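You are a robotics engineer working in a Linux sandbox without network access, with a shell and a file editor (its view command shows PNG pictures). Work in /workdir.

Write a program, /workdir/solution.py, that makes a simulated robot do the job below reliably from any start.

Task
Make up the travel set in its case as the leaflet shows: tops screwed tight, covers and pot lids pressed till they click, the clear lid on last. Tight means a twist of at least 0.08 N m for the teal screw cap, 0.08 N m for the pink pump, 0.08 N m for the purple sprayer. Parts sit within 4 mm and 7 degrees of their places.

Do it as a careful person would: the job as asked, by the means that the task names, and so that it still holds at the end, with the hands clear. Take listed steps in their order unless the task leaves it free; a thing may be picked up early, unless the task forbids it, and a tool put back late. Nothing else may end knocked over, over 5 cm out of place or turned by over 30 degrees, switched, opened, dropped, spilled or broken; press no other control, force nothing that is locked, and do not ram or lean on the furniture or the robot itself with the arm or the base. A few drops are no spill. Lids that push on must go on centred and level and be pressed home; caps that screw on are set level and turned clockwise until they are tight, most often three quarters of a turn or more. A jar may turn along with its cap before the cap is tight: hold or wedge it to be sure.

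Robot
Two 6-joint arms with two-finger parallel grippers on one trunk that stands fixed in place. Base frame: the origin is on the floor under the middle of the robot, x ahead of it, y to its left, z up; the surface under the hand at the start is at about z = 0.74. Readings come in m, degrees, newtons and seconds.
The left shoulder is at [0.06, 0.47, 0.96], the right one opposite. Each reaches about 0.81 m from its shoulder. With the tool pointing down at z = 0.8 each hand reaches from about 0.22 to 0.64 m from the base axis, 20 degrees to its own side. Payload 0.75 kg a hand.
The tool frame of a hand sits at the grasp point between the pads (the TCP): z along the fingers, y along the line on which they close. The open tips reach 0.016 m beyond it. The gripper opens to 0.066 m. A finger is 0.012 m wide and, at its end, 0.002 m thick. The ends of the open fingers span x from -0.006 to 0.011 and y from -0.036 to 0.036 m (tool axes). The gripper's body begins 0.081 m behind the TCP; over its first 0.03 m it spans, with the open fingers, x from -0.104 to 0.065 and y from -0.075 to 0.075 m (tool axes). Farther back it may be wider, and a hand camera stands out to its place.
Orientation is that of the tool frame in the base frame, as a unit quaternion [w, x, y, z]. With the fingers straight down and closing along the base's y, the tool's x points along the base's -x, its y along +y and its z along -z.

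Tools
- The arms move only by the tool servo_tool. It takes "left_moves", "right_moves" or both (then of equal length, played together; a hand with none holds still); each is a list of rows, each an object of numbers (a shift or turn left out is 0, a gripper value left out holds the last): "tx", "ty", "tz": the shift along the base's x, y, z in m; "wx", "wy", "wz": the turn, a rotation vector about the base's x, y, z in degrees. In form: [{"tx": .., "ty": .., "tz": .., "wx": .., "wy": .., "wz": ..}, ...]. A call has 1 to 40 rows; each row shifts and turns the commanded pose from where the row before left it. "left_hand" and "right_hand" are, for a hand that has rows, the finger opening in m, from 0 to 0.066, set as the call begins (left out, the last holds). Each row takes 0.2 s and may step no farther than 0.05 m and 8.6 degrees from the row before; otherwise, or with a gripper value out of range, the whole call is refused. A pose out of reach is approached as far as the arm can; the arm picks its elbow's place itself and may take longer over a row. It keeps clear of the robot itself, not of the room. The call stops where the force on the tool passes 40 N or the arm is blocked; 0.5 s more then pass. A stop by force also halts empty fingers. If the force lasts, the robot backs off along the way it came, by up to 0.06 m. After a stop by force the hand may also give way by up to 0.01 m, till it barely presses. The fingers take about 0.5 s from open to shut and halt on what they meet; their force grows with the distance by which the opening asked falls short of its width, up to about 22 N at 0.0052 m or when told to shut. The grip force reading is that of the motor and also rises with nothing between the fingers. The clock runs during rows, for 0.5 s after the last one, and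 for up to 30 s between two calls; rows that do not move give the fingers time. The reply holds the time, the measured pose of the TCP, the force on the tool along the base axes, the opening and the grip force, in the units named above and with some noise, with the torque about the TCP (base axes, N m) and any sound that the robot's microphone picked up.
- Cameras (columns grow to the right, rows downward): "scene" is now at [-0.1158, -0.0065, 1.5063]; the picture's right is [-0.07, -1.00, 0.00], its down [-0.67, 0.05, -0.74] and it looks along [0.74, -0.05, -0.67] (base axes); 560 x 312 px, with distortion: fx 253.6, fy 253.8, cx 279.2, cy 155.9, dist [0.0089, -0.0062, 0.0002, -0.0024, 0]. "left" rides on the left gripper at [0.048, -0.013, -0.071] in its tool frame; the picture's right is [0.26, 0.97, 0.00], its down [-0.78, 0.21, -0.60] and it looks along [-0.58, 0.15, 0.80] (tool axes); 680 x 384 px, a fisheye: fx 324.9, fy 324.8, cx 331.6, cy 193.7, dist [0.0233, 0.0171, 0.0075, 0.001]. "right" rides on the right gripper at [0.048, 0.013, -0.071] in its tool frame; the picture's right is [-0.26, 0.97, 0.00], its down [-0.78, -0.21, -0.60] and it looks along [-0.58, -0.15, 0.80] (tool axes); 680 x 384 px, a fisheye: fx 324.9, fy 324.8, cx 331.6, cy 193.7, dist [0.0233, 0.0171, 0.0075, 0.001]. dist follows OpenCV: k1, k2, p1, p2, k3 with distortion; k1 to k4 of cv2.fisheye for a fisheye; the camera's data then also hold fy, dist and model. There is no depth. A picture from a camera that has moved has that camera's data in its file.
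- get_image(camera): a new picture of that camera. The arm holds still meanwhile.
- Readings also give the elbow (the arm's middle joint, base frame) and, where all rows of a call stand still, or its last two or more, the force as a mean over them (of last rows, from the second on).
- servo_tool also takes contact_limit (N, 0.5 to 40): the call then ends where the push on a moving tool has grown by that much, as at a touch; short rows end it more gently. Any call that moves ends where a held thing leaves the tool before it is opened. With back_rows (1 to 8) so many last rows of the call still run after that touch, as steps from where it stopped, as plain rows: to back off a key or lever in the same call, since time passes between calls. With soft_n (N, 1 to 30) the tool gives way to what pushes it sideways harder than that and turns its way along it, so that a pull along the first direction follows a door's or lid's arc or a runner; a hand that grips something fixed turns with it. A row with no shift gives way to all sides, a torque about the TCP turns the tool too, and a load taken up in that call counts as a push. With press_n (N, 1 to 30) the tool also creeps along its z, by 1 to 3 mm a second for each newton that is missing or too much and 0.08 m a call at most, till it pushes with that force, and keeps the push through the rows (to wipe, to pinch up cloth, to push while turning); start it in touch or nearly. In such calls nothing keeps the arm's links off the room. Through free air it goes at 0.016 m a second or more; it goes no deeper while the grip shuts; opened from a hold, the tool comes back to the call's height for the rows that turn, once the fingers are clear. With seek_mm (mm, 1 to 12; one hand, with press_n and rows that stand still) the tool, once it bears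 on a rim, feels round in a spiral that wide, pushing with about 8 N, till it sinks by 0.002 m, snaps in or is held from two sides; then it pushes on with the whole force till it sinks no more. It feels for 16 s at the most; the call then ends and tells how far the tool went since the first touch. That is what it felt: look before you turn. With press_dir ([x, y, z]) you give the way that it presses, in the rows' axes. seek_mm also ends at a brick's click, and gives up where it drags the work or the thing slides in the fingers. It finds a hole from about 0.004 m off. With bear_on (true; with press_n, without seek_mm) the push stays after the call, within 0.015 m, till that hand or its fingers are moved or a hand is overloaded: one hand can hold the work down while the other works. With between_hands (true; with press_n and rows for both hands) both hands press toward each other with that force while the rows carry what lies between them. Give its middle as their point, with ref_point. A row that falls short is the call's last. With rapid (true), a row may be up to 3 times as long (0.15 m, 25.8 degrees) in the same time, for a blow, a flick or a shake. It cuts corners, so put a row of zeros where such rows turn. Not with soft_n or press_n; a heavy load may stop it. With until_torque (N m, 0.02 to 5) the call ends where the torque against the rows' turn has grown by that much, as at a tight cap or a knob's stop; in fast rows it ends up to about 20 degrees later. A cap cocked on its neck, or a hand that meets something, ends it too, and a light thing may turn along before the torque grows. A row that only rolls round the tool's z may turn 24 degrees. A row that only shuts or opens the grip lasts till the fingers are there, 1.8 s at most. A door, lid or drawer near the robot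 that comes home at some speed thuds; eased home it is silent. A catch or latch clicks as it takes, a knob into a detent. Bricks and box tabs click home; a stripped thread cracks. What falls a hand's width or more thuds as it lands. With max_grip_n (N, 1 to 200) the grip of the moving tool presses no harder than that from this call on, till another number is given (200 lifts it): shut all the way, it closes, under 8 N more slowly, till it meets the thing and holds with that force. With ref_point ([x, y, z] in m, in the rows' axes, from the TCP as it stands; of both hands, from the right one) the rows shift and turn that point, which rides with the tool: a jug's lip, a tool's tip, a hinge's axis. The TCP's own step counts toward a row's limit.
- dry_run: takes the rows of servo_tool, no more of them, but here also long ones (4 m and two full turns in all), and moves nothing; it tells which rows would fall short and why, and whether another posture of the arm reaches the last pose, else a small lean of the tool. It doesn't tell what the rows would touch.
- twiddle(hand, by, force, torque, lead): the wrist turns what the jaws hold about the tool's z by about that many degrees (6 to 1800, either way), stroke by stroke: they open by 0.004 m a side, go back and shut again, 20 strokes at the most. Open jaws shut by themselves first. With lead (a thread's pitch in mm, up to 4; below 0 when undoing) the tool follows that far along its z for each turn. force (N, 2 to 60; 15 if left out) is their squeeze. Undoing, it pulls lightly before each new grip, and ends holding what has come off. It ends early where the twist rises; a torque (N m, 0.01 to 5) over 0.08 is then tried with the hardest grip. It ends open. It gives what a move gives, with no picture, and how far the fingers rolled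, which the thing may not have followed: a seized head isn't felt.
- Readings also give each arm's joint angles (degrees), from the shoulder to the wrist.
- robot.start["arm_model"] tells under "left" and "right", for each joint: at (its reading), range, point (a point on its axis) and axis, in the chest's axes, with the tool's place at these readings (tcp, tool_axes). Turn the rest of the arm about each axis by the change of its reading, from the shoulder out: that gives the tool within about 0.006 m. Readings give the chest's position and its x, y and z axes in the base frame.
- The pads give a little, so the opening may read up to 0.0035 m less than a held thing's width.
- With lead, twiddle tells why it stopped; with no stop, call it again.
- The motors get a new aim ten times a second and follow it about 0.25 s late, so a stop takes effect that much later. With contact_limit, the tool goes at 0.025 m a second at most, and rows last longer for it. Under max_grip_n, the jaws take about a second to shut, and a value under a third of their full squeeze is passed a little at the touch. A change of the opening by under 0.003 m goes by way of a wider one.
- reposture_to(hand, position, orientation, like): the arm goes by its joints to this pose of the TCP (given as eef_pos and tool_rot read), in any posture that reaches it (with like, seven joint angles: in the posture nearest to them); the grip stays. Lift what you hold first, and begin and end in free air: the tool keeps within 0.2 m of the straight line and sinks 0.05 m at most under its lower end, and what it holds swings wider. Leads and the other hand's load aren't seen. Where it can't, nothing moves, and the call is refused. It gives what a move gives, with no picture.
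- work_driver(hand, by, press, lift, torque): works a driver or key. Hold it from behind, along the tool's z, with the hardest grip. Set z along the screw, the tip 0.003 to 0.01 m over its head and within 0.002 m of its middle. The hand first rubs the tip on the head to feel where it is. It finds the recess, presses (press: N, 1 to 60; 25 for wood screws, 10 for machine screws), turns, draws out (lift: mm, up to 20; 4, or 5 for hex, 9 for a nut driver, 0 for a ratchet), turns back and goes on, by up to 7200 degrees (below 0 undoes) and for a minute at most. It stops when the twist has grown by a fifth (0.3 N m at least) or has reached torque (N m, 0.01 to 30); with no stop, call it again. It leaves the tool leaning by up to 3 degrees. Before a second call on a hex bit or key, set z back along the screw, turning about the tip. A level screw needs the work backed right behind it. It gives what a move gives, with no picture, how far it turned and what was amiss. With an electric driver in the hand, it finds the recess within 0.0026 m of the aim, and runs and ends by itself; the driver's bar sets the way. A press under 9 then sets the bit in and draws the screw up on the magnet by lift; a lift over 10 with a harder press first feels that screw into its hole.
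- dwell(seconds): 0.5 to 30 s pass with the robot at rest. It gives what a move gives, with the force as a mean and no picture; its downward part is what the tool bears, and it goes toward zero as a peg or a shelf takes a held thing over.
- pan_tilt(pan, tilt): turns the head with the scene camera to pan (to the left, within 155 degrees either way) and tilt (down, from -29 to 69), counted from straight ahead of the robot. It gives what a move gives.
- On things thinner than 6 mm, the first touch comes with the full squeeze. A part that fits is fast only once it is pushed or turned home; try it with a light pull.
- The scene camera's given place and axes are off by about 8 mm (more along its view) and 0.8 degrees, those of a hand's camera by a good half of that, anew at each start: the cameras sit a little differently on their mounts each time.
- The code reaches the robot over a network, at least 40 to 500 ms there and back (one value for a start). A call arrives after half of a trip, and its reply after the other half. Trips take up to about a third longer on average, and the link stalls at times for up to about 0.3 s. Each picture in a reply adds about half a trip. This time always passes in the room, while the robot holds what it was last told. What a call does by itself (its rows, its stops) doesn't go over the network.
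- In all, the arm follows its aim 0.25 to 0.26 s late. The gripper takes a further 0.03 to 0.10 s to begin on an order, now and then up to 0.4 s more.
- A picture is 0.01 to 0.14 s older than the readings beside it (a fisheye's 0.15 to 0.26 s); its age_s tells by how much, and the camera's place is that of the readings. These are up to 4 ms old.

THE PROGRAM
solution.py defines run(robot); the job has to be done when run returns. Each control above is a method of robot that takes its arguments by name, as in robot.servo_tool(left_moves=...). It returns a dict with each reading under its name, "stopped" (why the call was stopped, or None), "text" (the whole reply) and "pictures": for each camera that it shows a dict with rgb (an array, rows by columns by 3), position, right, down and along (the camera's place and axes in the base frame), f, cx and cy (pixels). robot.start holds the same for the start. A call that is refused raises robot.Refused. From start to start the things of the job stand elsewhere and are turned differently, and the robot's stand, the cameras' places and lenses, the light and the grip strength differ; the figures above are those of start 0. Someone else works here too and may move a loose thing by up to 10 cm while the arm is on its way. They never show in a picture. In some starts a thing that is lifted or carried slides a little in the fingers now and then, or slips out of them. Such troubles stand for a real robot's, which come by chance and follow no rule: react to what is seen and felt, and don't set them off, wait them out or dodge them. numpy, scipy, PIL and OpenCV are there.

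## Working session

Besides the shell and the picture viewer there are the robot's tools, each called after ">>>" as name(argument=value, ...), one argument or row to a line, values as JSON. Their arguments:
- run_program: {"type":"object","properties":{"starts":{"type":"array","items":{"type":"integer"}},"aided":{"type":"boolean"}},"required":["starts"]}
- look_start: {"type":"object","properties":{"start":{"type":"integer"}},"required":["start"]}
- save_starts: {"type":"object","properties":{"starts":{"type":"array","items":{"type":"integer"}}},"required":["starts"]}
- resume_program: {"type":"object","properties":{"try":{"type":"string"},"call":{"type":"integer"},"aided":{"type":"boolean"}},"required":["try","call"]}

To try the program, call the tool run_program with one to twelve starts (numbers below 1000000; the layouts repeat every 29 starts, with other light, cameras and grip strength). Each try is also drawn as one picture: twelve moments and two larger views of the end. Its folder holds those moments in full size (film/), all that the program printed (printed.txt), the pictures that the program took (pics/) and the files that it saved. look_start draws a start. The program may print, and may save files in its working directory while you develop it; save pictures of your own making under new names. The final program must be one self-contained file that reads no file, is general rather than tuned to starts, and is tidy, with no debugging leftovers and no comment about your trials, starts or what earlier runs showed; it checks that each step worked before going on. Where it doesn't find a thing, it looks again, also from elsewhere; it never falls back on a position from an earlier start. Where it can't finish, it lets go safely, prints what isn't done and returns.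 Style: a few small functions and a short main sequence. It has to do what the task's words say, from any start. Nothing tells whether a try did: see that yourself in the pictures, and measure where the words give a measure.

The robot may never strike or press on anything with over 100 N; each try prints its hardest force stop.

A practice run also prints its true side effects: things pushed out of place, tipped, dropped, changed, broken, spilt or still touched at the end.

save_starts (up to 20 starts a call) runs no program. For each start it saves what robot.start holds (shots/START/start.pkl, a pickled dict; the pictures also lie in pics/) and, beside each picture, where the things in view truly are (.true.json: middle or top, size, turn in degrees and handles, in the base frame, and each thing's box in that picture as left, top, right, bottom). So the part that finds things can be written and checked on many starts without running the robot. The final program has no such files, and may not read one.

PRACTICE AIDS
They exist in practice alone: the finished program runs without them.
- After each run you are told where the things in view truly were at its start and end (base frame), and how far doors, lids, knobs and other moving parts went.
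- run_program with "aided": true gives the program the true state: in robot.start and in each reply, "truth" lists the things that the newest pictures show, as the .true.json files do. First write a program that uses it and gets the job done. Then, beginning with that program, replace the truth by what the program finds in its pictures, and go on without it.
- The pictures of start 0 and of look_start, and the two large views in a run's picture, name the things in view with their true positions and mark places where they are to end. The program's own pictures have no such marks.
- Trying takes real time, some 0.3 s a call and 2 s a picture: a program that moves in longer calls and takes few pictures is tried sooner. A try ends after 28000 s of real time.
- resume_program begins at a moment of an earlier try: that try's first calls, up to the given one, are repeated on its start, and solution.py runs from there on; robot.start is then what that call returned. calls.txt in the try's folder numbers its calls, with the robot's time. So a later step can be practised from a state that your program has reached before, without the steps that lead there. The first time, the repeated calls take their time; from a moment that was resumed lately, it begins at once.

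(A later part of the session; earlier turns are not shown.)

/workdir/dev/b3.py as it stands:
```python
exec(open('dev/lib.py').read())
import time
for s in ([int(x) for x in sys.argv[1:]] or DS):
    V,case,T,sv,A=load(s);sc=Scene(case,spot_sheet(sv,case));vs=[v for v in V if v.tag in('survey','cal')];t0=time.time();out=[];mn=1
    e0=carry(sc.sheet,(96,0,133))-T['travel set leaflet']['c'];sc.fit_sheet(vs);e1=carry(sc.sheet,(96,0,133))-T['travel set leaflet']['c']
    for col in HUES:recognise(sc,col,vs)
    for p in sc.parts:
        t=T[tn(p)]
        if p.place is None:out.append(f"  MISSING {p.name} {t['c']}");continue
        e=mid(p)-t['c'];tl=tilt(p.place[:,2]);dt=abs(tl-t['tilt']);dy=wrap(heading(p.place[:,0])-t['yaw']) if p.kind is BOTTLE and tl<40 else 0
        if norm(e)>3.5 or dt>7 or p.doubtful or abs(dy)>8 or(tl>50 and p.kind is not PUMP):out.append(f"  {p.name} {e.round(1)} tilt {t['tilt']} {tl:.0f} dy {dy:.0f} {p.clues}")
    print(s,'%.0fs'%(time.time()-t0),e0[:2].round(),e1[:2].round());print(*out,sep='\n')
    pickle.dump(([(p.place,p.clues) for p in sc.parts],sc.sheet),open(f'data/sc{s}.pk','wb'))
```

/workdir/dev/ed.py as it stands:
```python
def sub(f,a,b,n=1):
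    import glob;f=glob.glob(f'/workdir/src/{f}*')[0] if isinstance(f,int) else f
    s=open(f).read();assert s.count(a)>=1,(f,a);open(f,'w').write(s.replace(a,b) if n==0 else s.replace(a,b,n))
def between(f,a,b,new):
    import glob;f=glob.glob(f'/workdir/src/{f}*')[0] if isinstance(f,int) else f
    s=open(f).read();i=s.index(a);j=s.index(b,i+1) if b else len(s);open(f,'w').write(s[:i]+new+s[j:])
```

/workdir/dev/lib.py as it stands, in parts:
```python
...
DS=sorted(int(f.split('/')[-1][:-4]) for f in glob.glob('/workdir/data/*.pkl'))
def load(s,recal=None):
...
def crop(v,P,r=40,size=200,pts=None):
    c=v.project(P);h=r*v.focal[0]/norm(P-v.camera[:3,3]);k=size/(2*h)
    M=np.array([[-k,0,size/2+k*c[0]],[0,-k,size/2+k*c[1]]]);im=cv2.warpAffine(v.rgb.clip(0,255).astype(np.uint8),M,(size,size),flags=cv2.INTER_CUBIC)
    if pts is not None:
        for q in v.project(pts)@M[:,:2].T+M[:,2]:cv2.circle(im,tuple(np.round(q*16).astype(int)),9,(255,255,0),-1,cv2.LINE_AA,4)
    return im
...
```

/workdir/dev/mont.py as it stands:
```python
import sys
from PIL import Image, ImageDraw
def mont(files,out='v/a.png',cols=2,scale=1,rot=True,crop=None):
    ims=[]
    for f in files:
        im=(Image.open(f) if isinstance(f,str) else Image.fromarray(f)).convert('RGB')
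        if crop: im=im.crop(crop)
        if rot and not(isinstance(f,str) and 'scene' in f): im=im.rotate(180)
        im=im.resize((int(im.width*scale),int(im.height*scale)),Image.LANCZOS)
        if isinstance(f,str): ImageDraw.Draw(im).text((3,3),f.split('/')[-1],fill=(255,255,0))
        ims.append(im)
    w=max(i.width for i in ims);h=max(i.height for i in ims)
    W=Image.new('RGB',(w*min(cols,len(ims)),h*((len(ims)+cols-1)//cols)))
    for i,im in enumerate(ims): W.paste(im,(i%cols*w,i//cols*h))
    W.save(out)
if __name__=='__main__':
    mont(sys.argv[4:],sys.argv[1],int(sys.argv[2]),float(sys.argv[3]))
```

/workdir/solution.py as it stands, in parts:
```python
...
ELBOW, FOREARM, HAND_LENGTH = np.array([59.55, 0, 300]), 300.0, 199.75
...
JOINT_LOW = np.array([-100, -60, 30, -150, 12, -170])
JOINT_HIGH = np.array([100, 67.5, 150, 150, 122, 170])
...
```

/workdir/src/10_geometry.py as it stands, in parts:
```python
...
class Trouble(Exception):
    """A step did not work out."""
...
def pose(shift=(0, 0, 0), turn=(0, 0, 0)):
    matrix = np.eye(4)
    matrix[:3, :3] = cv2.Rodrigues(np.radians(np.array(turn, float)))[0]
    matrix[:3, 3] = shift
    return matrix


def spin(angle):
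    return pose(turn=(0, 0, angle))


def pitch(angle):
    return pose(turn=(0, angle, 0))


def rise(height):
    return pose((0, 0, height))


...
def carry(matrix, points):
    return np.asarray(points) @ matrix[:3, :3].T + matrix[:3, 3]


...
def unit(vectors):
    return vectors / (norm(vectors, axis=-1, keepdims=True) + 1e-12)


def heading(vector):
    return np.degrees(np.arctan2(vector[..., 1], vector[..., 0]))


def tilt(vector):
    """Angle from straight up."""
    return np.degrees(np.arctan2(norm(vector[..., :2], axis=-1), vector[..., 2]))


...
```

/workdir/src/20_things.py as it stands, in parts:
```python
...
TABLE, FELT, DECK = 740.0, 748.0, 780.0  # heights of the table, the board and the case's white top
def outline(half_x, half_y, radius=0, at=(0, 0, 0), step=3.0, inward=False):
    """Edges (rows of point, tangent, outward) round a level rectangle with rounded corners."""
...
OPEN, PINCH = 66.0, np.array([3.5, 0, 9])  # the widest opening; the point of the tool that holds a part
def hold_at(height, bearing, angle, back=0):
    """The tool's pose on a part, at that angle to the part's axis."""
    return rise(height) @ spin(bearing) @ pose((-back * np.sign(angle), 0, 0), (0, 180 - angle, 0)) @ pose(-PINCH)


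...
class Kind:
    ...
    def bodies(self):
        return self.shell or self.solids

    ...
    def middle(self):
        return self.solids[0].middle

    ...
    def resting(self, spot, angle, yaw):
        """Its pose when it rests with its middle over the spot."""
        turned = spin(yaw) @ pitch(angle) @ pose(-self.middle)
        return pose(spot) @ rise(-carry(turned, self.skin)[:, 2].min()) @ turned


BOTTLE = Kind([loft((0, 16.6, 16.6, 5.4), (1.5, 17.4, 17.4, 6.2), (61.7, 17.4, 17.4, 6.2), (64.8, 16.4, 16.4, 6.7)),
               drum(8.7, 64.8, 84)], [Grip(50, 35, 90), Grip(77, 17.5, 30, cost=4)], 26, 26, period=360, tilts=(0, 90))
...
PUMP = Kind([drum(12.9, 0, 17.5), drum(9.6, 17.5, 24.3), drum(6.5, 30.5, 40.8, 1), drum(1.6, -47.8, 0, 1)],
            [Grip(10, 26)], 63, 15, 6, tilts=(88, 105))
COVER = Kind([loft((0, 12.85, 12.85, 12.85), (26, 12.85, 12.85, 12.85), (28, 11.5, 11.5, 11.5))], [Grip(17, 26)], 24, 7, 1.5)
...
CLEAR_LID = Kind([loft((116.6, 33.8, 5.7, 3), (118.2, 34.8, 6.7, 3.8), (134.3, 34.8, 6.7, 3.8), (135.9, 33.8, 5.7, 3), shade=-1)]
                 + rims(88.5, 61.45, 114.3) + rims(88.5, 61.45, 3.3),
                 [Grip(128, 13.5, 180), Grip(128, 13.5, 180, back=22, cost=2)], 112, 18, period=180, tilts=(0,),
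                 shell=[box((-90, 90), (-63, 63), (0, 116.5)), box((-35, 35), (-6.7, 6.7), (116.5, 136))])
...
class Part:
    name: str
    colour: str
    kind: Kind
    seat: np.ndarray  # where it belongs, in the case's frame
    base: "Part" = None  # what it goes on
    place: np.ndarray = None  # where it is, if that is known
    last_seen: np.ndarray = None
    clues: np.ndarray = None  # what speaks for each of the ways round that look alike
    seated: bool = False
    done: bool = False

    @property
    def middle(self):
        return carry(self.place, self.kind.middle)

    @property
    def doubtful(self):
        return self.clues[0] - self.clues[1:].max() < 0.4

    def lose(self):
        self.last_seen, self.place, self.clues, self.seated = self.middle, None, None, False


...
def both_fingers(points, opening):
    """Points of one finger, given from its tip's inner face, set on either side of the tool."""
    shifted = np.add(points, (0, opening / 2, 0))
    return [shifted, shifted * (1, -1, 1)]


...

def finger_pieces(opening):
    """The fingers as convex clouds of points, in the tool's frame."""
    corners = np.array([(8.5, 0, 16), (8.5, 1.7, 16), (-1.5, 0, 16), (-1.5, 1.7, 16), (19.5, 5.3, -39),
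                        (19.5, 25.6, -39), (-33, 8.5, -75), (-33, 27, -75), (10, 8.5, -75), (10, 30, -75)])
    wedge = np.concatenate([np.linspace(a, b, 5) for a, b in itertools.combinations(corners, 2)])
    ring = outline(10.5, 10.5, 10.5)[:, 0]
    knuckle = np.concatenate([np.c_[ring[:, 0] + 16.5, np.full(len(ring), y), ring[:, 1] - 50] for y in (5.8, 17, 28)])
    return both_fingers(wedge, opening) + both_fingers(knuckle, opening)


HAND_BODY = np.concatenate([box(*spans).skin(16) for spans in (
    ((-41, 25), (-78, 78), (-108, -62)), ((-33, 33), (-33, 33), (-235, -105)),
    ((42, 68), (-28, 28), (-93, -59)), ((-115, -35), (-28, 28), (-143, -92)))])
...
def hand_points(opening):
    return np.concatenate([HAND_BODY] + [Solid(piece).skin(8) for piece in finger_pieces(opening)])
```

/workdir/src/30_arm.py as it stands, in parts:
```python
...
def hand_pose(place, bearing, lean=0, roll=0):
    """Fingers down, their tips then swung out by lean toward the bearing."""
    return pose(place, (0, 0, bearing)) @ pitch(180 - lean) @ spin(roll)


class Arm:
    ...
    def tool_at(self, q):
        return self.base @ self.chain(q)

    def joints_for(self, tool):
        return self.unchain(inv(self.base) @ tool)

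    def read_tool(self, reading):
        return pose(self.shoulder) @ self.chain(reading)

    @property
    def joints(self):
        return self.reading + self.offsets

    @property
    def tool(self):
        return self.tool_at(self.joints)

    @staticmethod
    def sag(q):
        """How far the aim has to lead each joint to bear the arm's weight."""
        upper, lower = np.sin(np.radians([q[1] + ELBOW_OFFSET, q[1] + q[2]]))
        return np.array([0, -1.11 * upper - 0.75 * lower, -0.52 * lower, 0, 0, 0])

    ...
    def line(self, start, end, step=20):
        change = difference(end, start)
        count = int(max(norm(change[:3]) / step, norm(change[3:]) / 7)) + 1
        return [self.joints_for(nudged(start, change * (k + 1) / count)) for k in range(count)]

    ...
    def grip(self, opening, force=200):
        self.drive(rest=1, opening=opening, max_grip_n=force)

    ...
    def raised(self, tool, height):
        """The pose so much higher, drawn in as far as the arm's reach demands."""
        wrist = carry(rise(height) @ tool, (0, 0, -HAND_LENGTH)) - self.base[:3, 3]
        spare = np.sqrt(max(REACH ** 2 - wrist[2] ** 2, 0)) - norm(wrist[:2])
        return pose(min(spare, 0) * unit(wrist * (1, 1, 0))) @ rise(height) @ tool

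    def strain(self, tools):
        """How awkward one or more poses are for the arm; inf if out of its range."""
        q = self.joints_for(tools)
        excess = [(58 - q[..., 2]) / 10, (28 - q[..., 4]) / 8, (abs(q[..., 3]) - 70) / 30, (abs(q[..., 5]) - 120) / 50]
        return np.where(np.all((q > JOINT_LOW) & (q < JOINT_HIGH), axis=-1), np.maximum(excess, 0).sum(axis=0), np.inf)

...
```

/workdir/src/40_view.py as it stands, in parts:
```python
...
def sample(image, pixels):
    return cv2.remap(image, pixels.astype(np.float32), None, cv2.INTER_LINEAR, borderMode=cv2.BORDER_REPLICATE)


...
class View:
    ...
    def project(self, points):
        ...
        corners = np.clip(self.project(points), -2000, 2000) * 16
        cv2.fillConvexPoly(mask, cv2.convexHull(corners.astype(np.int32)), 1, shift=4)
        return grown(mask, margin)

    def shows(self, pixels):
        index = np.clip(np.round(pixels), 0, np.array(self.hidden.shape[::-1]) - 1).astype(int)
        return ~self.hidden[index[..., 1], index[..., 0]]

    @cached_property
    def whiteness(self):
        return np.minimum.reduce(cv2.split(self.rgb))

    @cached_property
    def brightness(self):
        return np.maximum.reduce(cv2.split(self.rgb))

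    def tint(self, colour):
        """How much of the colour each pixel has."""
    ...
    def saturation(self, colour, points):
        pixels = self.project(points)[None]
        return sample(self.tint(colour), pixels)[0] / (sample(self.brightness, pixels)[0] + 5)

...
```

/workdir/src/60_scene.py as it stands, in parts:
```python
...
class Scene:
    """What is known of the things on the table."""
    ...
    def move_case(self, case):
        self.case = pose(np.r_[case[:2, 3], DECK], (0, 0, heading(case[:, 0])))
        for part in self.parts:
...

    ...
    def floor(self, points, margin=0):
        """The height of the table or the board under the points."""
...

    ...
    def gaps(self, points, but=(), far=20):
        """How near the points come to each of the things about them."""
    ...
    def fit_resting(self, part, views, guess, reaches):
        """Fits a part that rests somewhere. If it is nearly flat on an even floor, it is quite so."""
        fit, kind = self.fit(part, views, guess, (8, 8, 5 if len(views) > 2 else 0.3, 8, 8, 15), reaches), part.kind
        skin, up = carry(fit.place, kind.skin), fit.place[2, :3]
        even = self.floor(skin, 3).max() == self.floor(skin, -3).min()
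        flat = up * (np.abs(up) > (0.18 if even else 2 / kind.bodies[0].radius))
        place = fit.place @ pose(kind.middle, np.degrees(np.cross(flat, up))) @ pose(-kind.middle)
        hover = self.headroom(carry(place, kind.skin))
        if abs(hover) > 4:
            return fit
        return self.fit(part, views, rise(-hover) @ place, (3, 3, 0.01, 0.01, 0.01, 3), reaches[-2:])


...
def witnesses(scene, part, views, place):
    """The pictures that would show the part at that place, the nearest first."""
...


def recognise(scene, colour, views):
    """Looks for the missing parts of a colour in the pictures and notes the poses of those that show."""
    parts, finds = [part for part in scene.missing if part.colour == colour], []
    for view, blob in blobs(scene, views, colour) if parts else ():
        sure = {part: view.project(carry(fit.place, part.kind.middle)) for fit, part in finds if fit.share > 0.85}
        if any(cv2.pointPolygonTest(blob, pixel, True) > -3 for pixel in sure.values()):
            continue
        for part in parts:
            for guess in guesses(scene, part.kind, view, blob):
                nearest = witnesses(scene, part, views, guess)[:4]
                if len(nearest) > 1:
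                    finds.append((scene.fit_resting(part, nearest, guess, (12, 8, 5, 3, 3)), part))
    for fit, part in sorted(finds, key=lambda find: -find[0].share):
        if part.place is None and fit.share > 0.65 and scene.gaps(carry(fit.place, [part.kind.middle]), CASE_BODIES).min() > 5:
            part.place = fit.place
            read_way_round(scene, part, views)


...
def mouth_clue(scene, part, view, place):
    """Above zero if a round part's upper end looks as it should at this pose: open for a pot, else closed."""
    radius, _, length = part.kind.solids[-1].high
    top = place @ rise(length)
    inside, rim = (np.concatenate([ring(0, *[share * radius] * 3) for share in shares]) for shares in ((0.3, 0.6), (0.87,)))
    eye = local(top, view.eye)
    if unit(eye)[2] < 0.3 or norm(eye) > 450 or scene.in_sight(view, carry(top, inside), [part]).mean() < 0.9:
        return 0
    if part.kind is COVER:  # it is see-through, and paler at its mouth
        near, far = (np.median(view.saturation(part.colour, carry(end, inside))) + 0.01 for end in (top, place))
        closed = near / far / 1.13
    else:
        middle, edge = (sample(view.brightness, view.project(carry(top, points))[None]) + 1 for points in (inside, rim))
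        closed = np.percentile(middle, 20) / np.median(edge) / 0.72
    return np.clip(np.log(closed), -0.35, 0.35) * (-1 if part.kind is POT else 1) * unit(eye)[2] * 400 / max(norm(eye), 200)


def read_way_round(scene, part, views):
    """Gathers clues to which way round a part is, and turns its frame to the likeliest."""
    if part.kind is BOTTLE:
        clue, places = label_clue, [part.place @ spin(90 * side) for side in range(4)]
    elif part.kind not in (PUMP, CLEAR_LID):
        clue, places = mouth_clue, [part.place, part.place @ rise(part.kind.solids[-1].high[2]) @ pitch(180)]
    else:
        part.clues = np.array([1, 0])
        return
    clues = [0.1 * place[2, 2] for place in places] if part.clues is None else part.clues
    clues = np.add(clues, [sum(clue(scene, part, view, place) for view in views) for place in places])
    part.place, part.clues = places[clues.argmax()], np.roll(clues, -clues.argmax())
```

View /workdir/v/a.png

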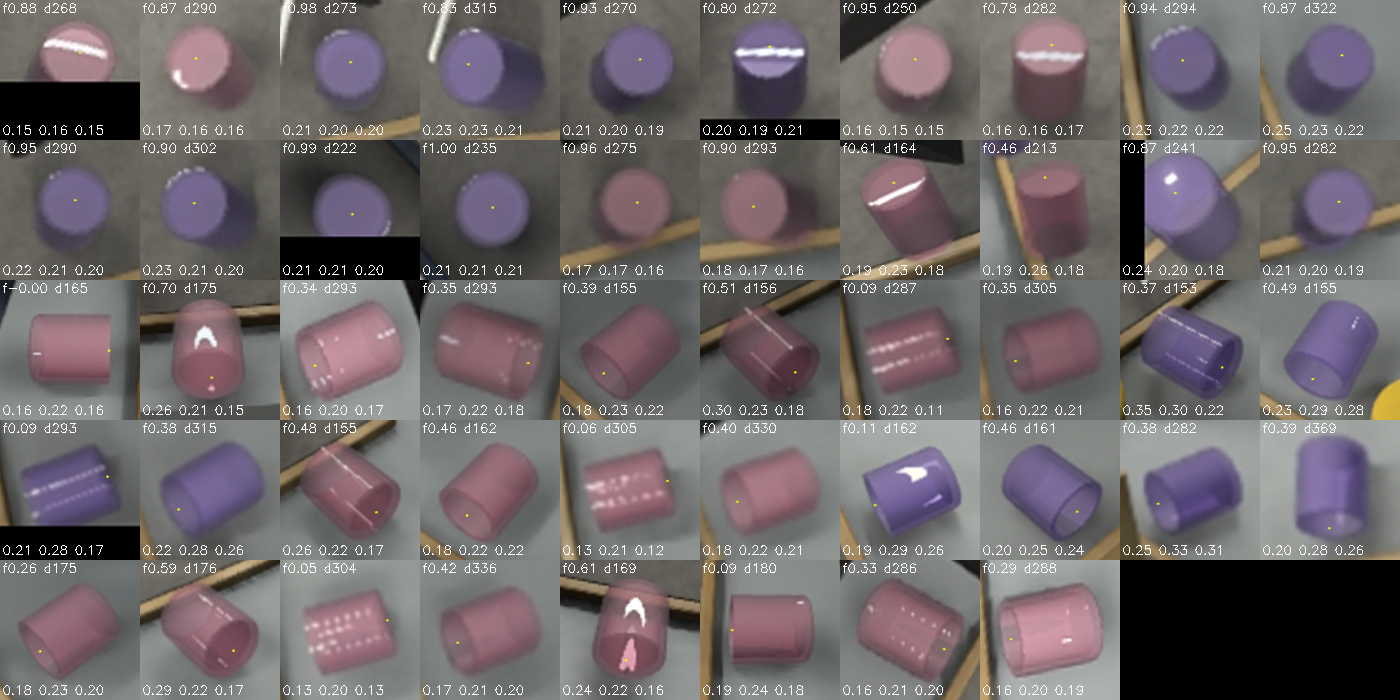

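```bash
cd /workdir && python - <<'E'
exec(open('dev/ed.py').read())
between(60,"    if part.kind is COVER:","    return np.clip(np.log",'''    middle, edge, bottom = (sample(view.brightness, view.project(points)[None]) + 1
                            for points in (carry(top, inside), carry(top, rim), carry(place, inside)))
    if part.kind is not COVER:
        closed = np.percentile(middle, 20) / np.median(edge) / 0.72
    elif abs(place[2, 2]) > 0.7:  # a cover is see-through: its closed end catches the light, and its mouth is paler
        closed = np.median(middle) / np.median(bottom)
    else:
        near, far = (np.median(view.saturation(part.colour, carry(end, inside))) + 0.01 for end in (top, place))
        closed = near / far / 1.13
''')
sub(60,'''            part.place = fit.place
            read_way_round(scene, part, views)
''','''            place, lead = likeliest_way_round(scene, part, views, fit.place)
            part.place = scene.fit_resting(part, witnesses(scene, part, views, place)[:4], place, (5, 3, 2)).place
            part.doubtful = lead < 0.4 or fit.share < 0.8
''')
between(60,"def read_way_round",None,'''def likeliest_way_round(scene, part, views, place):
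    """Of the poses with the same outline, the one that the pictures speak for, and its lead over the next."""
    if part.kind in (PUMP, CLEAR_LID):
        return place, 1
    if part.kind is BOTTLE:
        clue, places = label_clue, [place @ spin(90 * side) for side in range(4)]
    else:
        clue, places = mouth_clue, [place, place @ part.kind.turned_over]
    clues = [0.1 * place[2, 2] + sum(clue(scene, part, view, place) for view in views) for place in places]
    return places[np.argmax(clues)], np.diff(np.sort(clues))[-1]


''')
sub(20,'''    @property
    def doubtful(self):
        return self.clues[0] - self.clues[1:].max() < 0.4

''','')
sub(20,"    clues: np.ndarray = None  # what speaks for each of the ways round that look alike\n","    doubtful: bool = False\n")
sub(20,"self.last_seen, self.place, self.clues, self.seated = self.middle, None, None, False","self.last_seen, self.place, self.seated = self.middle, None, False")
sub(20,'''    @cached_property
    def skin(self):''','''    @property
    def turned_over(self):
        return rise(self.solids[-1].high[2]) @ pitch(180)

    @cached_property
    def skin(self):''')
sub(60,'''        if abs(hover) > 4:
            return fit
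''','''        if hover > 4:
            return fit
''')
E
cat > src/70_plan.py <<'E'
# ---------------------------------------------------------------- planning

HANDLING = 5  # the cost of picking a part up once more
HAND_CORNERS = HAND_BODY[ConvexHull(HAND_BODY).vertices]
FOREARM_SECTION = 36 * np.r_[np.eye(3), -np.eye(3)]


def arm_points(arm, tool, opening):
    """Points on the hand and on the lower forearm."""
    q, wrist = arm.joints_for(tool), carry(tool, (0, 0, -HAND_LENGTH))
    elbow = carry(arm.base @ spin(arm.sense * q[0]) @ pitch(q[1]), ELBOW)
    forearm = np.linspace(wrist, elbow, 10)[1:5, None] + FOREARM_SECTION
    return np.r_[carry(tool, hand_points(opening)), forearm.reshape(-1, 3)]


def crowding(gaps):
    return np.where(gaps < 1.5, np.inf, (np.maximum(12 - gaps, 0) / 4) ** 2)


def lean_of(tools):
    return tilt(-tools[..., :3, 2])


class Site:
    """A place at which a part is taken up or set down, with the cost of each arm's each hold there.

    The costs leave out the things round about until they are checked."""

    def __init__(self, scene, arms, part, place, lift=12, cost=0):
        self.scene, self.arms, self.part, self.checked = scene, arms, part, set()
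        self.grips, holds = part.kind.holds
        self.tools = (place if part.kind.period else place @ spin(heading(place[2]))) @ holds
        self.costs = np.full((len(arms),) + holds.shape[:2], np.inf)
        usable = np.nonzero(lean_of(self.tools) < 76)
        tools = self.tools[usable]
        corners = np.array([np.r_[HAND_CORNERS, finger_corners(grip.opening)] for grip in self.grips])[usable[0]]
        headroom = scene.headroom(corners @ tools[:, :3, :3].transpose(0, 2, 1) + tools[:, None, :3, 3], 2)
        cost = cost + (lean_of(tools) / 30) ** 2 + crowding(3 * headroom + 2)
        for costs, arm in zip(self.costs, arms):
            costs[usable] = cost + np.max([arm.strain(poses) for poses in (tools, rise(lift) @ tools, tools @ rise(-40))], axis=0)

    def best(self, way):
        """The index of the cheapest hold among those of one arm that come to the same."""
        arm, way = np.unravel_index(way, self.costs.shape[:2])
        return arm, way, self.costs[arm, way].argmin()

    def check(self, index):
        arm, tool, opening = self.arms[index[0]], self.tools[index[1:]], self.grips[index[1]].opening
        extra = 0
        for back, opening in ((0, opening), (20, opening), (40, OPEN), (90, OPEN)):
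            if extra < np.inf:
                extra = max(extra, crowding(self.scene.gaps(arm_points(arm, tool @ rise(-back), opening), [self.part], 12)).sum())
        self.costs[index] += extra
        self.checked.add(index)


@dataclass
class Transfer:
    arm: Arm
    grip: Grip
    hold: np.ndarray  # the tool's pose on the part
    goal: np.ndarray  # the part's pose afterwards
    final: bool
    cost: float


def stages(scene, arms, part):
    """Roomy sites on the board at which the part can be set down for a new grip."""
    kind, radius = part.kind, part.kind.bodies[0].radius
    spots = carry(scene.board, np.mgrid[-140:141:20, -360:361:20, 0:1].reshape(3, -1).T)
    spots = spots[scene.floor(spots, -radius) == FELT]
    room = np.array([scene.gaps(np.array([spot + (0, 0, 10)]), [part], radius + 70).min() for spot in spots])
    rolls = (0, 90, 180, 270) if kind is BOTTLE else (0,)
    rests = [(0, yaw, 0) for yaw in range(0, kind.period or 1, 30)]
    rests += [(angle, yaw, roll) for angle in kind.tilts[1:2] for yaw in range(0, 360, 45) for roll in rolls]
    for handy in ((380, 0, FELT), (370, 220, FELT), (370, -220, FELT)):
        spot = spots[np.argmax(room - 0.25 * norm(spots - handy, axis=1))]
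        for angle, yaw, roll in rests:
            place = kind.resting(spot, angle, yaw) @ spin(roll)
            if scene.gaps(carry(place, kind.skin), [part]).min() > 8:
                yield Site(scene, arms, part, place, cost=angle / 90)


def cheapest_transfer(sites, ends):
    """The first transfer on the cheapest route from the first site to one of the ends, or None."""
    costs = np.array([site.costs.min(axis=2).ravel() for site in sites])
    links = np.array([(costs + row).min(axis=1) for row in costs]) + HANDLING
    while True:
        totals, following, _ = dijkstra(links, indices=ends, return_predecessors=True, min_only=True)
        if totals[0] == np.inf:
            return None
        holds, here = [], 0
        while here not in ends:
            way = np.argmin(costs[here] + costs[following[here]])
            holds += [(at, sites[at].best(way)) for at in (here, following[here])]
            here = following[here]
        unchecked = [(at, index) for at, index in holds if index not in sites[at].checked]
        if not unchecked:
            (_, taken), (at, left) = holds[:2]
            source = sites[0]
            hold = inv(source.part.place) @ source.tools[taken[1:]]
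            return Transfer(source.arms[taken[0]], source.grips[taken[1]], hold, sites[at].tools[left[1:]] @ inv(hold), at in ends, totals[0])
        for at, index in unchecked:
            sites[at].check(index)
            costs[at] = sites[at].costs.min(axis=2).ravel()
            links[at] = links[:, at] = (costs + costs[at]).min(axis=1) + HANDLING


def plan_transfer(scene, arms, part):
    """The next move that takes the part toward its seat, or None if there is no way to take hold of it."""
    ends = [Site(scene, arms, part, part.place), Site(scene, arms, part, scene.case @ part.seat, part.kind.lead + 6)]
    return cheapest_transfer(ends + list(stages(scene, arms, part)), [1])


def plan_stroke(scene, arms, part):
    """The arm, and its tool's poses on the seated top, for the longest clockwise stroke."""
    strokes = []
    for arm, lean in itertools.product(arms, range(0, 51, 10)):
        holds = np.array([hold_at(14, bearing, lean) for bearing in range(450, -90, -6)])
        joints, strains = arm.joints_for(part.place @ holds), arm.strain(part.place @ holds)
        run = []
        for k, tool in enumerate(part.place @ holds):
            free = strains[k] < 4 and scene.gaps(arm_points(arm, tool, 42), [part]).min() > 5
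            run = run[-27:] + [k] if free and np.abs(joints[k] - joints[k - 1]).max() < 20 else []
            strokes.append((len(run) - lean / 10 - strains[run].sum() / 4, arm, holds[run]))
    _, arm, holds = max(strokes, key=first)
    if len(holds) < 4:
        raise Trouble(f"no room to turn the {part.name}")
    return arm, holds


def plan_path(scene, arm, tool, load=None, held=None):
    """Joint angles that lead up, over everything and down to the pose."""
    ends = arm.tool_at(arm.goal), tool

    def clear(q):
        here = arm.tool_at(q)
        points = arm_points(arm, here, OPEN)
        return scene.clear(np.r_[points, carry(here @ held, load.kind.skin)] if load else points, [load], 15)

    for height in range(800, 1101, 20):
        tops = [arm.raised(end, max(0, height - end[2, 3])) for end in ends]
        start, end = np.clip([arm.joints_for(top) for top in tops], JOINT_LOW - 2, JOINT_HIGH + 2)
        if all(map(clear, np.linspace(start, end, 2 + int(np.abs((end - start) / (2, 3, 3, 6, 6, 10)).max())))):
            break
    up, down = arm.line(ends[0], tops[0], 45)[:-1], arm.line(tops[1], tool, 45)
    return up + [start] * (height > ends[0][2, 3]) + [end] + down * (height > tool[2, 3])


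def plan_view(scene, arms, working, target, offset):
    """The arm and its pose that put a camera nearest to the offset from the target, looking at it."""
    options = []
    for arm, drawn in itertools.product(arms, range(0, 400, 25)):
        eye = target + offset + drawn * (unit((arm.shoulder - target - offset) * (1, 1, 0)) + (0, 0, 0.3))
        aimed = hand_pose(eye, heading(target - eye), tilt(eye - target))
        tools = np.array([aimed @ spin(roll) @ pitch(15) @ pose(-arm.mount[:3, 3]) for roll in range(0, 360, 20)])
        costs = drawn / 25 + arm.strain(tools) / 2 + np.abs(arm.joints_for(tools) - arm.goal).max(axis=1) / 100 + 3 * (arm is not working)
        options += [(cost, arm, tool) for cost, tool in zip(costs, tools) if cost < np.inf]
    for _, arm, tool in sorted(options, key=first):
        if scene.clear(arm_points(arm, tool, OPEN), (), 25):
            return arm, tool
    raise Trouble("no place to look from")


E
python - <<'E'
exec(open('dev/ed.py').read())
sub(20,'''def finger_pieces(opening):
    """The fingers as convex clouds of points, in the tool's frame."""
    corners = np.array([(8.5, 0, 16), (8.5, 1.7, 16), (-1.5, 0, 16), (-1.5, 1.7, 16), (19.5, 5.3, -39),
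                        (19.5, 25.6, -39), (-33, 8.5, -75), (-33, 27, -75), (10, 8.5, -75), (10, 30, -75)])
    wedge = np.concatenate([np.linspace(a, b, 5) for a, b in itertools.combinations(corners, 2)])
    ring = outline(10.5, 10.5, 10.5)[:, 0]
    knuckle = np.concatenate([np.c_[ring[:, 0] + 16.5, np.full(len(ring), y), ring[:, 1] - 50] for y in (5.8, 17, 28)])
    return both_fingers(wedge, opening) + both_fingers(knuckle, opening)
''','''FINGER = np.array([(8.5, 0, 16), (8.5, 1.7, 16), (-1.5, 0, 16), (-1.5, 1.7, 16), (19.5, 5.3, -39),
                   (19.5, 25.6, -39), (-33, 8.5, -75), (-33, 27, -75), (10, 8.5, -75), (10, 30, -75)])


@lru_cache(maxsize=None)
def finger_corners(opening):
    return np.concatenate(both_fingers(FINGER, opening))


def finger_pieces(opening):
    """The fingers as convex clouds of points, in the tool's frame."""
    wedge = np.concatenate([np.linspace(a, b, 5) for a, b in itertools.combinations(FINGER, 2)])
    circle = outline(10.5, 10.5, 10.5)[:, 0]
    knuckle = np.concatenate([np.c_[circle[:, 0] + 16.5, np.full(len(circle), y), circle[:, 1] - 50] for y in (5.8, 17, 28)])
    return both_fingers(wedge, opening) + both_fingers(knuckle, opening)
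''')
sub(70,"return up + [start] * (height > ends[0][2, 3]) + [end] + down * (height > tool[2, 3])","return (up + [start] if height > ends[0][2, 3] else []) + [end] + (down if height > tool[2, 3] else [])")
E
cat > dev/c1.py <<'E'
exec(open('dev/lib.py').read())
import time
def desc(p,t):
    a=t.arm;S=p.place@t.hold;D=t.goal@t.hold
    al=np.degrees(np.arctan2(-t.hold[2,0],-t.hold[2,2]))
    return f"{a.side[0].upper()}{t.grip.height:.0f}{'b' if t.grip.back else ''} a{al:.0f} l{lean_of(S):.0f}>{lean_of(D):.0f} s{a.strain(S):.1f}>{a.strain(D):.1f} c{t.cost:.0f}"+('' if t.final else f" @{t.goal[0,3]:.0f},{t.goal[1,3]:.0f},t{tilt(t.goal[:,2]):.0f}")
def simulate(s,sc,arms,brief=9):
    out=[];t0=time.time();n=0
    for p in sc.parts:
        if p.place is None:out.append(f'  {p.name}: missing');p.seated=True;sc.move_case(sc.case);continue
        L=[];t1=time.time();c=None
        for k in range(5):
            t=plan_transfer(sc,arms,p)
            if t is None:L.append('NONE');c=99;break
            c=c or t.cost;L.append(desc(p,t));p.place=t.goal;n+=1
            if t.final:break
        p.seated=True;sc.move_case(sc.case)
        if p.kind.slack>3:a,h=plan_stroke(sc,arms,p);L.append(f"screw {a.side[0]} {6*len(h)-6} l{lean_of(h[0]):.0f}")
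        if c>brief or p.kind.slack>3 and len(h)<16:out.append(f"  {p.name} {time.time()-t1:.0f}s: "+' | '.join(L))
    print(s,sc.case[:2,3],'%.0fs'%(time.time()-t0),n,'moves',flush=True);print(*out,sep='\n')
if __name__=='__main__':
  for s in ([int(x) for x in sys.argv[1:]] or DS):
    V,case,T,sv,A=load(s);P,sh=pickle.load(open(f'data/sc{s}.pk','rb'));sc=Scene(case,sh)
    for p,(pl,c) in zip(sc.parts,P):p.place=pl
    simulate(s,sc,list(A.values()))
E
sed -i 's/p.clues/p.doubtful/g; s/-t\[.yaw.\]) if/+90-t["yaw"]) if/' dev/b3.py
export OMP_NUM_THREADS=1; (python dev/b3.py 0 1 6 8 9 > /tmp/o1 2>&1 & python dev/b3.py 13 14 16 18 21 25 > /tmp/o2 2>&1; wait); cat /tmp/o1 /tmp/o2;  python dev/c1.py 13
```

```text
0 15s [18.  2.] [ 6. -0.]
  MISSING pink bottle [622. 375. 790.]
1 15s [8. 1.] [ 5. -0.]
  purple bottle [1.1 0.6 0.4] tilt 90 90 dy 0 True
  MISSING pink cover [ 600. -296.  762.]
  clear lid [-0.3 -0.7 -0.3] tilt 3 3 dy 0 True
6 20s [16. -2.] [ 5. -1.]
  pink bottle [1.  0.1 0.4] tilt 90 90 dy 0 False
8 16s [38. -4.] [ 8. -1.]
  purple bottle [ 0.6 -0.2  0.4] tilt 90 90 dy 0 True
  pink cover [ 0.4 -0.6 -0.2] tilt 90 90 dy 0 False
9 17s [17.  3.] [5. 0.]
  pink bottle [-0.4 -0.4  0. ] tilt 0 0 dy 90 True
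  MISSING pink pump [ 601. -168.  760.]
  pink cover [ 0.2  0.1 -1.9] tilt 90 90 dy 0 True
13 30s [6. 5.] [ 5. -1.]
  pink bottle [0.5 0.3 0.4] tilt 90 90 dy 0 False
  purple cover [ 0.3  0.  -1.9] tilt 90 90 dy 0 True
14 19s [10.  1.] [ 5. -2.]
  purple bottle [ 0.1  0.6 -1. ] tilt 90 90 dy 0 True
  teal screw cap [ 0.8 -0.6 -0.1] tilt 90 90 dy 0 True
16 17s [10. -3.] [ 6. -0.]
  teal bottle [0.2 1.2 0. ] tilt 0 0 dy -90 True
  purple bottle [-0.5 -0.4  0.4] tilt 90 90 dy 0 True
  pink cover [ 0.1  0.2 -0.1] tilt 90 90 dy 0 True
  purple cover [ 1.7  0.1 -1.9] tilt 89 90 dy 0 True
  yellow pot [-6.1  3.   1.3] tilt 21 64 dy 0 True
18 37s [48. -3.] [14. -5.]
  purple bottle [-1.  -0.6  0. ] tilt 0 0 dy -0 True
  teal screw cap [-1.3  0.5  1.6] tilt 89 25 dy 0 True
  pink cover [-0.7  0.3 -0.6] tilt 89 90 dy 0 True
  clear lid [-1.1 -0.2 -0. ] tilt 0 0 dy 0 True
21 24s [11. 10.] [ 5. -1.]
  purple bottle [ 0.6 -0.   0. ] tilt 0 0 dy 89 True
  pink cover [-0.1  0.2 -0.4] tilt 89 90 dy 0 True
  MISSING clear lid [564. 521. 814.]
25 15s [13.  5.] [ 6. -0.]
  purple bottle [0.5 0.6 0.4] tilt 90 90 dy 0 False
13 [490.  12.] 8s 13 moves
  pink bottle 1s: L50 a-80 l10>10 s0.0>0.0 c18 @562,212,t90 | L77 a60 l30>60 s0.5>0.2 c11
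  pink pump 1s: L10 a60 l30>60 s0.0>0.2 c13 | screw l 102 l30
  purple sprayer 0s: NONE | screw r 120 l30
  pink cover 0s: R17 a30 l30>30 s0.4>1.0 c10
  purple cover 0s: R17 a-40 l50>40 s0.4>0.0 c12
  yellow pot 1s: L26 a-20 l5>20 s0.0>0.0 c9
  green pot 1s: L26 a-20 l20>20 s0.0>1.9 c12
  yellow pot lid 0s: R10 a30 l16>30 s0.0>0.1 c9
  green pot lid 0s: R10 a20 l20>20 s0.0>0.0 c9
  clear lid 0s: L128b a-50 l50>50 s2.5>0.0 c13
```

```bash
cd /workdir && python - <<'E'
exec(open('dev/ed.py').read())
sub(20,'''    @cached_property
    def skin(self):''','''    @cached_property
    def corners(self):
        return np.concatenate([solid.points for solid in self.bodies])

    @cached_property
    def skin(self):''')
sub(20,"carry(turned, self.skin)","carry(turned, self.corners)")
sub(60,"skin, up = carry(fit.place, kind.skin), fit.place[2, :3]\n        even = self.floor(skin, 3).max() == self.floor(skin, -3).min()","corners, up = carry(fit.place, kind.corners), fit.place[2, :3]\n        even = self.floor(corners, 3).max() == self.floor(corners, -3).min()")
sub(60,"self.headroom(carry(place, kind.skin))","self.headroom(carry(place, kind.corners), -3)")
E
export OMP_NUM_THREADS=1; (python dev/c1.py 0 1 6 8 9 > /tmp/o1 2>&1 & python dev/c1.py  14 16 18 21 25 > /tmp/o2 2>&1; wait); cat /tmp/o1 /tmp/o2 | grep -v " c\(9\|10\|11\)$"
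```

```text
0 [538.  72.] 7s 14 moves
  pink bottle: missing
  teal screw cap 1s: R11 a0 l0>0 s0.0>0.0 c15 @378,-108,t0 | L11 a30 l30>30 s0.4>0.0 c10 | screw l 126 l20
  pink pump 1s: R10 a-60 l30>60 s0.4>2.0 c16 | screw l 102 l30
  purple sprayer 0s: R10 a60 l30>60 s1.1>0.2 c14 | screw r 48 l40
  pink cover 1s: R17 a20 l20>20 s0.0>0.0 c14 @378,-8,t0 | L17 a30 l30>30 s0.0>0.0 c8
  purple cover 0s: R17 a40 l40>40 s0.2>1.5 c12
  yellow pot lid 1s: R10 a0 l0>0 s0.0>0.5 c14 @378,-8,t0 | L10 a10 l10>10 s0.0>0.0 c8
  green pot lid 0s: NONE
1 [498.  16.] 7s 14 moves
  purple bottle 2s: L50 a120 l30>30 s0.9>0.1 c27 @481,239,t90 | L77 a-50 l40>50 s0.2>0.0 c16 @358,-64,t0 | R77 a20 l20>20 s0.0>0.6 c7
  pink pump 0s: NONE | screw l 102 l30
  purple sprayer 1s: R10 a-110 l14>5 s1.3>0.0 c29 @338,-296,t105 | R10 a60 l45>60 s0.3>0.2 c14 | screw r 120 l30
  pink cover: missing
  yellow pot 0s: R26 a30 l30>30 s0.0>0.4 c12
  green pot 0s: L26 a-20 l20>20 s0.0>1.7 c12
6 [486.  68.] 7s 15 moves
  teal screw cap 1s: R11 a40 l12>40 s1.9>0.0 c18 @326,48,t0 | L11 a10 l10>10 s0.0>0.0 c7 | screw l 162 l20
  pink pump 0s: R10 a60 l30>60 s0.0>1.1 c13 | screw l 138 l30
  purple sprayer 0s: NONE | screw r 90 l40
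  yellow pot lid 1s: R10 a0 l0>0 s0.0>0.0 c13 @326,8,t0 | L10 a0 l0>0 s0.0>0.1 c8
  green pot lid 0s: R10 a-20 l20>20 s2.4>2.6 c15
8 [510.  20.] 7s 14 moves
  pink bottle 1s: L77 a0 l0>0 s0.0>0.0 c12 @370,220,t0 | L77 a30 l30>30 s0.0>0.0 c7
  purple bottle 2s: L50 a90 l0>0 s0.0>0.0 c23 @370,252,t90 | L50 a50 l40>50 s0.0>0.0 c16 @370,0,t0 | R77 a20 l20>20 s0.0>0.6 c7
  teal screw cap 0s: R11 a40 l40>40 s0.0>1.6 c13 | screw l 144 l30
  pink pump 0s: NONE | screw l 102 l30
  purple sprayer 1s: R10 a50 l40>50 s0.0>0.0 c12 | screw r 126 l30
  pink cover 0s: R17 a-70 l20>70 s0.0>0.4 c12
  yellow pot 1s: NONE
9 [498. 112.] 6s 11 moves
  teal screw cap 1s: L11 a40 l40>40 s0.8>0.0 c12 | screw l 162 l0
  pink pump: missing
  purple sprayer 0s: R10 a70 l20>70 s0.8>0.7 c15 | screw l 54 l20
  pink cover 0s: R17 a-60 l30>60 s0.0>1.5 c13
  yellow pot lid 0s: NONE
  green pot lid 1s: R10 a40 l40>40 s0.0>0.1 c13
14 [474.  28.] 9s 17 moves
  purple bottle 2s: L77 a90 l16>30 s0.0>0.0 c27 @357,231,t90 | L77 a-60 l30>60 s0.2>1.2 c18 @334,28,t0 | R77 a30 l30>30 s0.0>0.0 c7
  teal screw cap 1s: R11 a100 l10>10 s0.6>0.0 c19 @308,42,t90 | L11 a-60 l30>60 s0.0>0.0 c11 | screw l 144 l20
  pink pump 1s: R10 a-90 l15>15 s0.4>0.0 c26 @374,-284,t105 | R10 a60 l45>60 s0.0>0.2 c14 | screw l 102 l30
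  purple sprayer 0s: R10 a-70 l20>70 s0.0>0.6 c14 | screw r 120 l40
  yellow pot lid 1s: R10 a30 l30>30 s0.0>0.5 c12
16 [434.  60.] 9s 16 moves
  purple bottle 2s: L50 a90 l0>0 s0.5>0.0 c23 @294,272,t90 | L77 a50 l40>50 s0.0>0.1 c16 @294,60,t0 | L77 a20 l20>20 s0.0>0.0 c6
  teal screw cap 1s: R11 a50 l50>50 s0.2>1.3 c25 | screw l 162 l0
  pink pump 1s: R10 a90 l15>15 s0.0>0.0 c31 @400,-126,t105 | R10 a-60 l45>60 s0.2>0.2 c14 | screw l 162 l20
  purple sprayer 0s: NONE | screw r 126 l30
  pink cover 0s: R17 a-60 l30>60 s0.0>0.1 c12
  yellow pot 1s: L26 a-40 l42>40 s0.2>0.0 c13
  yellow pot lid 1s: R10 a30 l30>30 s0.0>0.7 c12
18 [514.  80.] 6s 12 moves
  teal screw cap 1s: NONE | screw l 162 l10
  pink pump 1s: R10 a60 l30>60 s0.0>0.9 c13 | screw l 150 l30
  purple sprayer 0s: L10 a70 l39>70 s1.6>0.7 c16 | screw r 90 l40
  pink cover 0s: R17 a60 l30>60 s0.0>0.9 c12
  yellow pot 0s: NONE
  yellow pot lid 1s: R10 a-10 l11>10 s0.0>0.0 c13 @354,-0,t0 | L10 a0 l0>0 s0.0>0.0 c8
21 [490. 168.] 8s 15 moves
  teal screw cap 1s: R11 a10 l10>10 s0.0>0.0 c11 @330,8,t0 | L11 a0 l0>0 s0.0>0.0 c6 | screw l 162 l0
  pink pump 1s: L10 a-50 l40>50 s0.0>0.0 c12 | screw l 162 l10
  purple sprayer 1s: L10 a-70 l20>70 s0.2>0.1 c13 | screw l 102 l10
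  pink cover 0s: L17 a-70 l20>70 s0.0>0.1 c12
  purple cover 1s: R17 a-10 l10>10 s0.0>0.0 c12 @370,-12,t0 | L17 a10 l10>10 s0.0>0.3 c7
  green pot 0s: L26 a60 l60>60 s0.9>0.1 c17
  yellow pot lid 1s: R10 a-10 l8>10 s0.0>0.0 c13 @370,-12,t0 | L10 a-10 l10>10 s0.0>0.0 c8
  green pot lid 0s: L10 a40 l40>40 s0.7>0.0 c13
  clear lid: missing
25 [530.  28.] 6s 16 moves
  teal screw cap 0s: R11 a50 l50>50 s0.3>2.0 c16 | screw l 114 l40
  pink pump 1s: R10 a120 l14>15 s0.0>0.0 c21 @376,-218,t105 | R10 a60 l45>60 s0.0>0.2 c14 | screw r 60 l40
  purple sprayer 0s: R10 a-70 l20>70 s0.9>0.8 c14 | screw r 102 l40
  yellow pot 0s: L26 a30 l30>30 s1.4>0.0 c12
  yellow pot lid 0s: R10 a30 l30>30 s0.0>1.8 c13
  clear lid 0s: L128b a10 l10>10 s0.5>0.0 c18 @470,268,t0 | L128b a-50 l50>50 s0.0>0.0 c12
```

```bash
cd /workdir && export OMP_NUM_THREADS=1; (python dev/b3.py 0 1 6 8 9 25 > /tmp/o1 2>&1 & python dev/b3.py 13 14 16 18 21 > /tmp/o2 2>&1; wait); cat > dev/c2.py <<'E'
__name__='x';exec(open('dev/c1.py').read())
ims=[]
def why(sc,arms,p):
    S=Site(sc,arms,p,p.place);idx=np.argwhere(S.costs<np.inf);R=[]
    for i in map(tuple,idx):
        a,tool,o=arms[i[0]],S.tools[i[1:]],S.grips[i[1]].opening;h=inv(p.place)@tool
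        g=[round(sc.gaps(arm_points(a,tool@rise(-b),w),[p]).min(),1) for b,w in((0,o),(20,o),(40,OPEN),(90,OPEN))]
        R.append((min(g[:2]),a.side[0],round(np.degrees(np.arctan2(-h[2,0],-h[2,2]))),round(lean_of(tool)),*g,round(S.costs[i],1)))
    print('  ',len(idx),'alphas ok',sorted({r[2] for r in R if min(r[4:8])>1.5}),[tuple(x if isinstance(x,str) else float(x) for x in r[1:]) for r in sorted(R,reverse=True)[:3]])
for s,n in((0,'green pot lid'),(1,'pink pump'),(6,'purple sprayer'),(8,'pink pump'),(8,'yellow pot'),(9,'yellow pot lid'),(13,'purple sprayer'),(16,'purple sprayer'),(16,'teal screw cap'),(18,'yellow pot')):
    V,case,T,sv,A=load(s);P,sh=pickle.load(open(f'data/sc{s}.pk','rb'));sc=Scene(case,sh);arms=list(A.values())
    for p,(pl,c) in zip(sc.parts,P):p.place=pl
    p=[p for p in sc.parts if p.name==n][0];ims.append(crop(witnesses(sc,p,V,p.place)[0],p.middle,90,290))
    for q in sc.parts[:sc.parts.index(p)]:q.seated=True
    sc.move_case(case);print(s,n,p.middle.round(),round(tilt(p.place[:,2])),round(heading(p.place[:,2])));why(sc,arms,p)
mont(ims,'v/a.png',5,1,False)
E
python dev/c2.py
```

```text
Traceback (most recent call last):
  File "/workdir/dev/c2.py", line 1, in <module>
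    __name__='x';exec(open('dev/c1.py').read())
                 ~~~~^^^^^^^^^^^^^^^^^^^^^^^^^^
  File "<string>", line 1, in <module>
  File "<string>", line 3, in <module>
  File "/workdir/src/20_things.py", line 180, in <module>
    @dataclass(eq=False)
     ~~~~~~~~~^^^^^^^^^^
AttributeError: 'NoneType' object has no attribute '__dict__'. Did you mean: '__dir__'?
```

View /workdir/v/a.png

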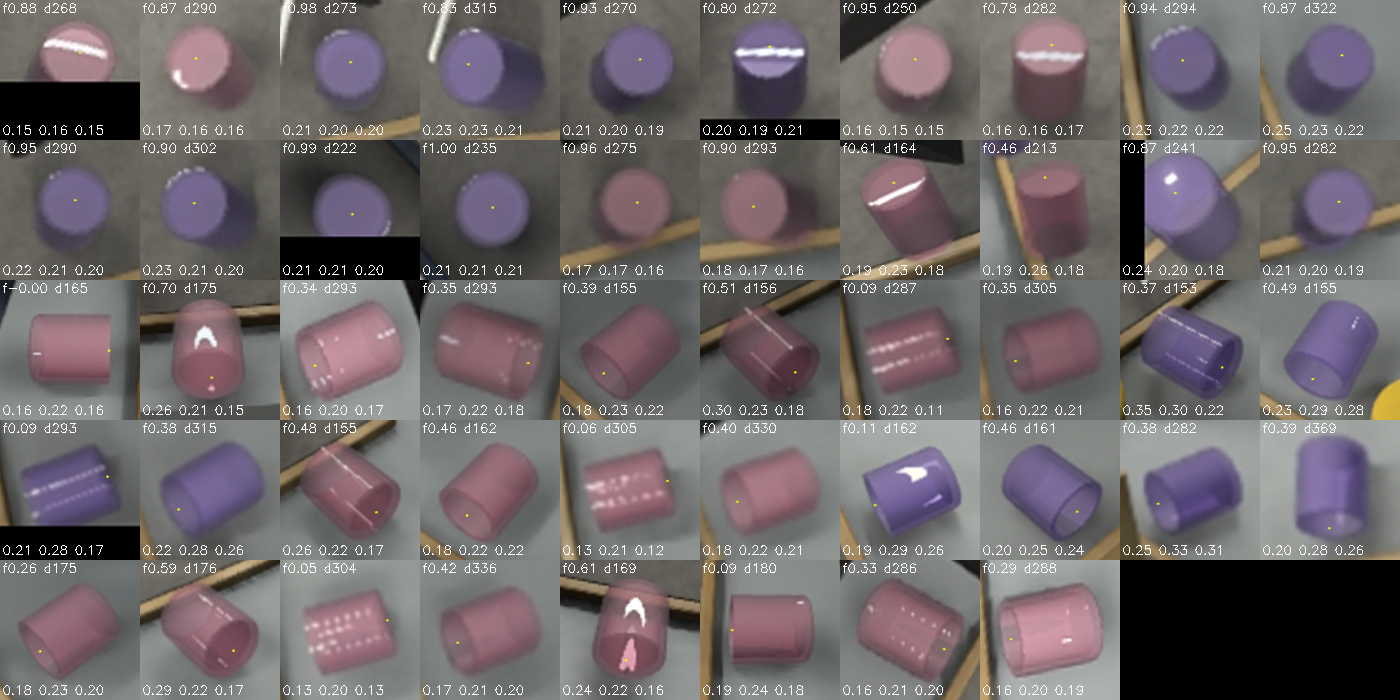

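```bash
cd /workdir && sed -i 's/base: "Part" = None  # what it goes on/base: object = None  # the part that it goes on/' src/20_things.py && python dev/c2.py
```

```text
0 green pot lid [ 638. -116.  756.] 0 -12
   14 alphas ok [] [('r', 30.0, 30.0, -7.5, -1.9, 3.0, 20.0, 4.1), ('r', -40.0, 40.0, -11.1, -5.8, -6.1, 16.9, 3.9), ('r', -40.0, 40.0, -11.2, -2.4, 8.8, 16.9, 4.3)]
1 pink pump [ 663. -132.  753.] 90 -55
   0 alphas ok [] []
6 purple sprayer [616.  74. 755.] 106 34
   0 alphas ok [] []
8 pink pump [654. -44. 753.] 90 -71
   0 alphas ok [] []
8 yellow pot [610. 151. 763.] 0 -148
   78 alphas ok [] [('l', -10.0, 10.0, -11.6, -8.1, 8.8, 20.0, 2.9), ('l', 50.0, 50.0, -15.1, -12.1, -8.8, -4.3, 3.7), ('l', 40.0, 40.0, -15.3, -13.9, -8.4, 10.5, 3.0)]
9 yellow pot lid [591. -62. 756.] 0 -19
   25 alphas ok [40, 50] [('r', 50.0, 50.0, 5.1, 10.8, 10.1, 20.0, 4.1), ('r', 40.0, 40.0, 2.9, 8.9, 8.7, 20.0, 4.3), ('r', -40.0, 40.0, -0.1, 8.2, 8.2, 20.0, 4.1)]
13 purple sprayer [ 520. -308.  761.] 90 59
   25 alphas ok [] [('r', 100.0, 18.0, -0.1, 6.8, 3.8, 20.0, 6.5), ('r', 120.0, 30.0, -0.4, 4.7, 11.3, 20.0, 1.0), ('r', -120.0, 30.0, -0.4, 4.8, 11.3, 20.0, 1.0)]
16 purple sprayer [565. -76. 753.] 90 -31
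   2 alphas ok [100] [('r', 100.0, 18.0, 10.8, 17.9, 20.0, 20.0, 8.3), ('r', -100.0, 18.0, -0.7, 17.4, 20.0, 20.0, 8.1)]
16 teal screw cap [541.  -3. 757.] 0 88
   42 alphas ok [] [('r', 50.0, 50.0, 0.7, 5.6, 2.8, 9.3, 3.0), ('r', -30.0, 30.0, -1.3, 5.1, 2.7, 20.0, 3.2), ('r', 40.0, 40.0, -2.6, 2.5, 2.2, 20.0, 2.8)]
18 yellow pot [621.  88. 763.] 0 -144
   44 alphas ok [] [('l', 30.0, 30.0, -1.8, 0.5, 2.7, 13.5, 2.3), ('l', -30.0, 30.0, -4.2, -4.0, -4.2, 14.5, 1.8), ('l', -20.0, 20.0, -4.4, -3.9, -0.1, 15.2, 3.5)]
```

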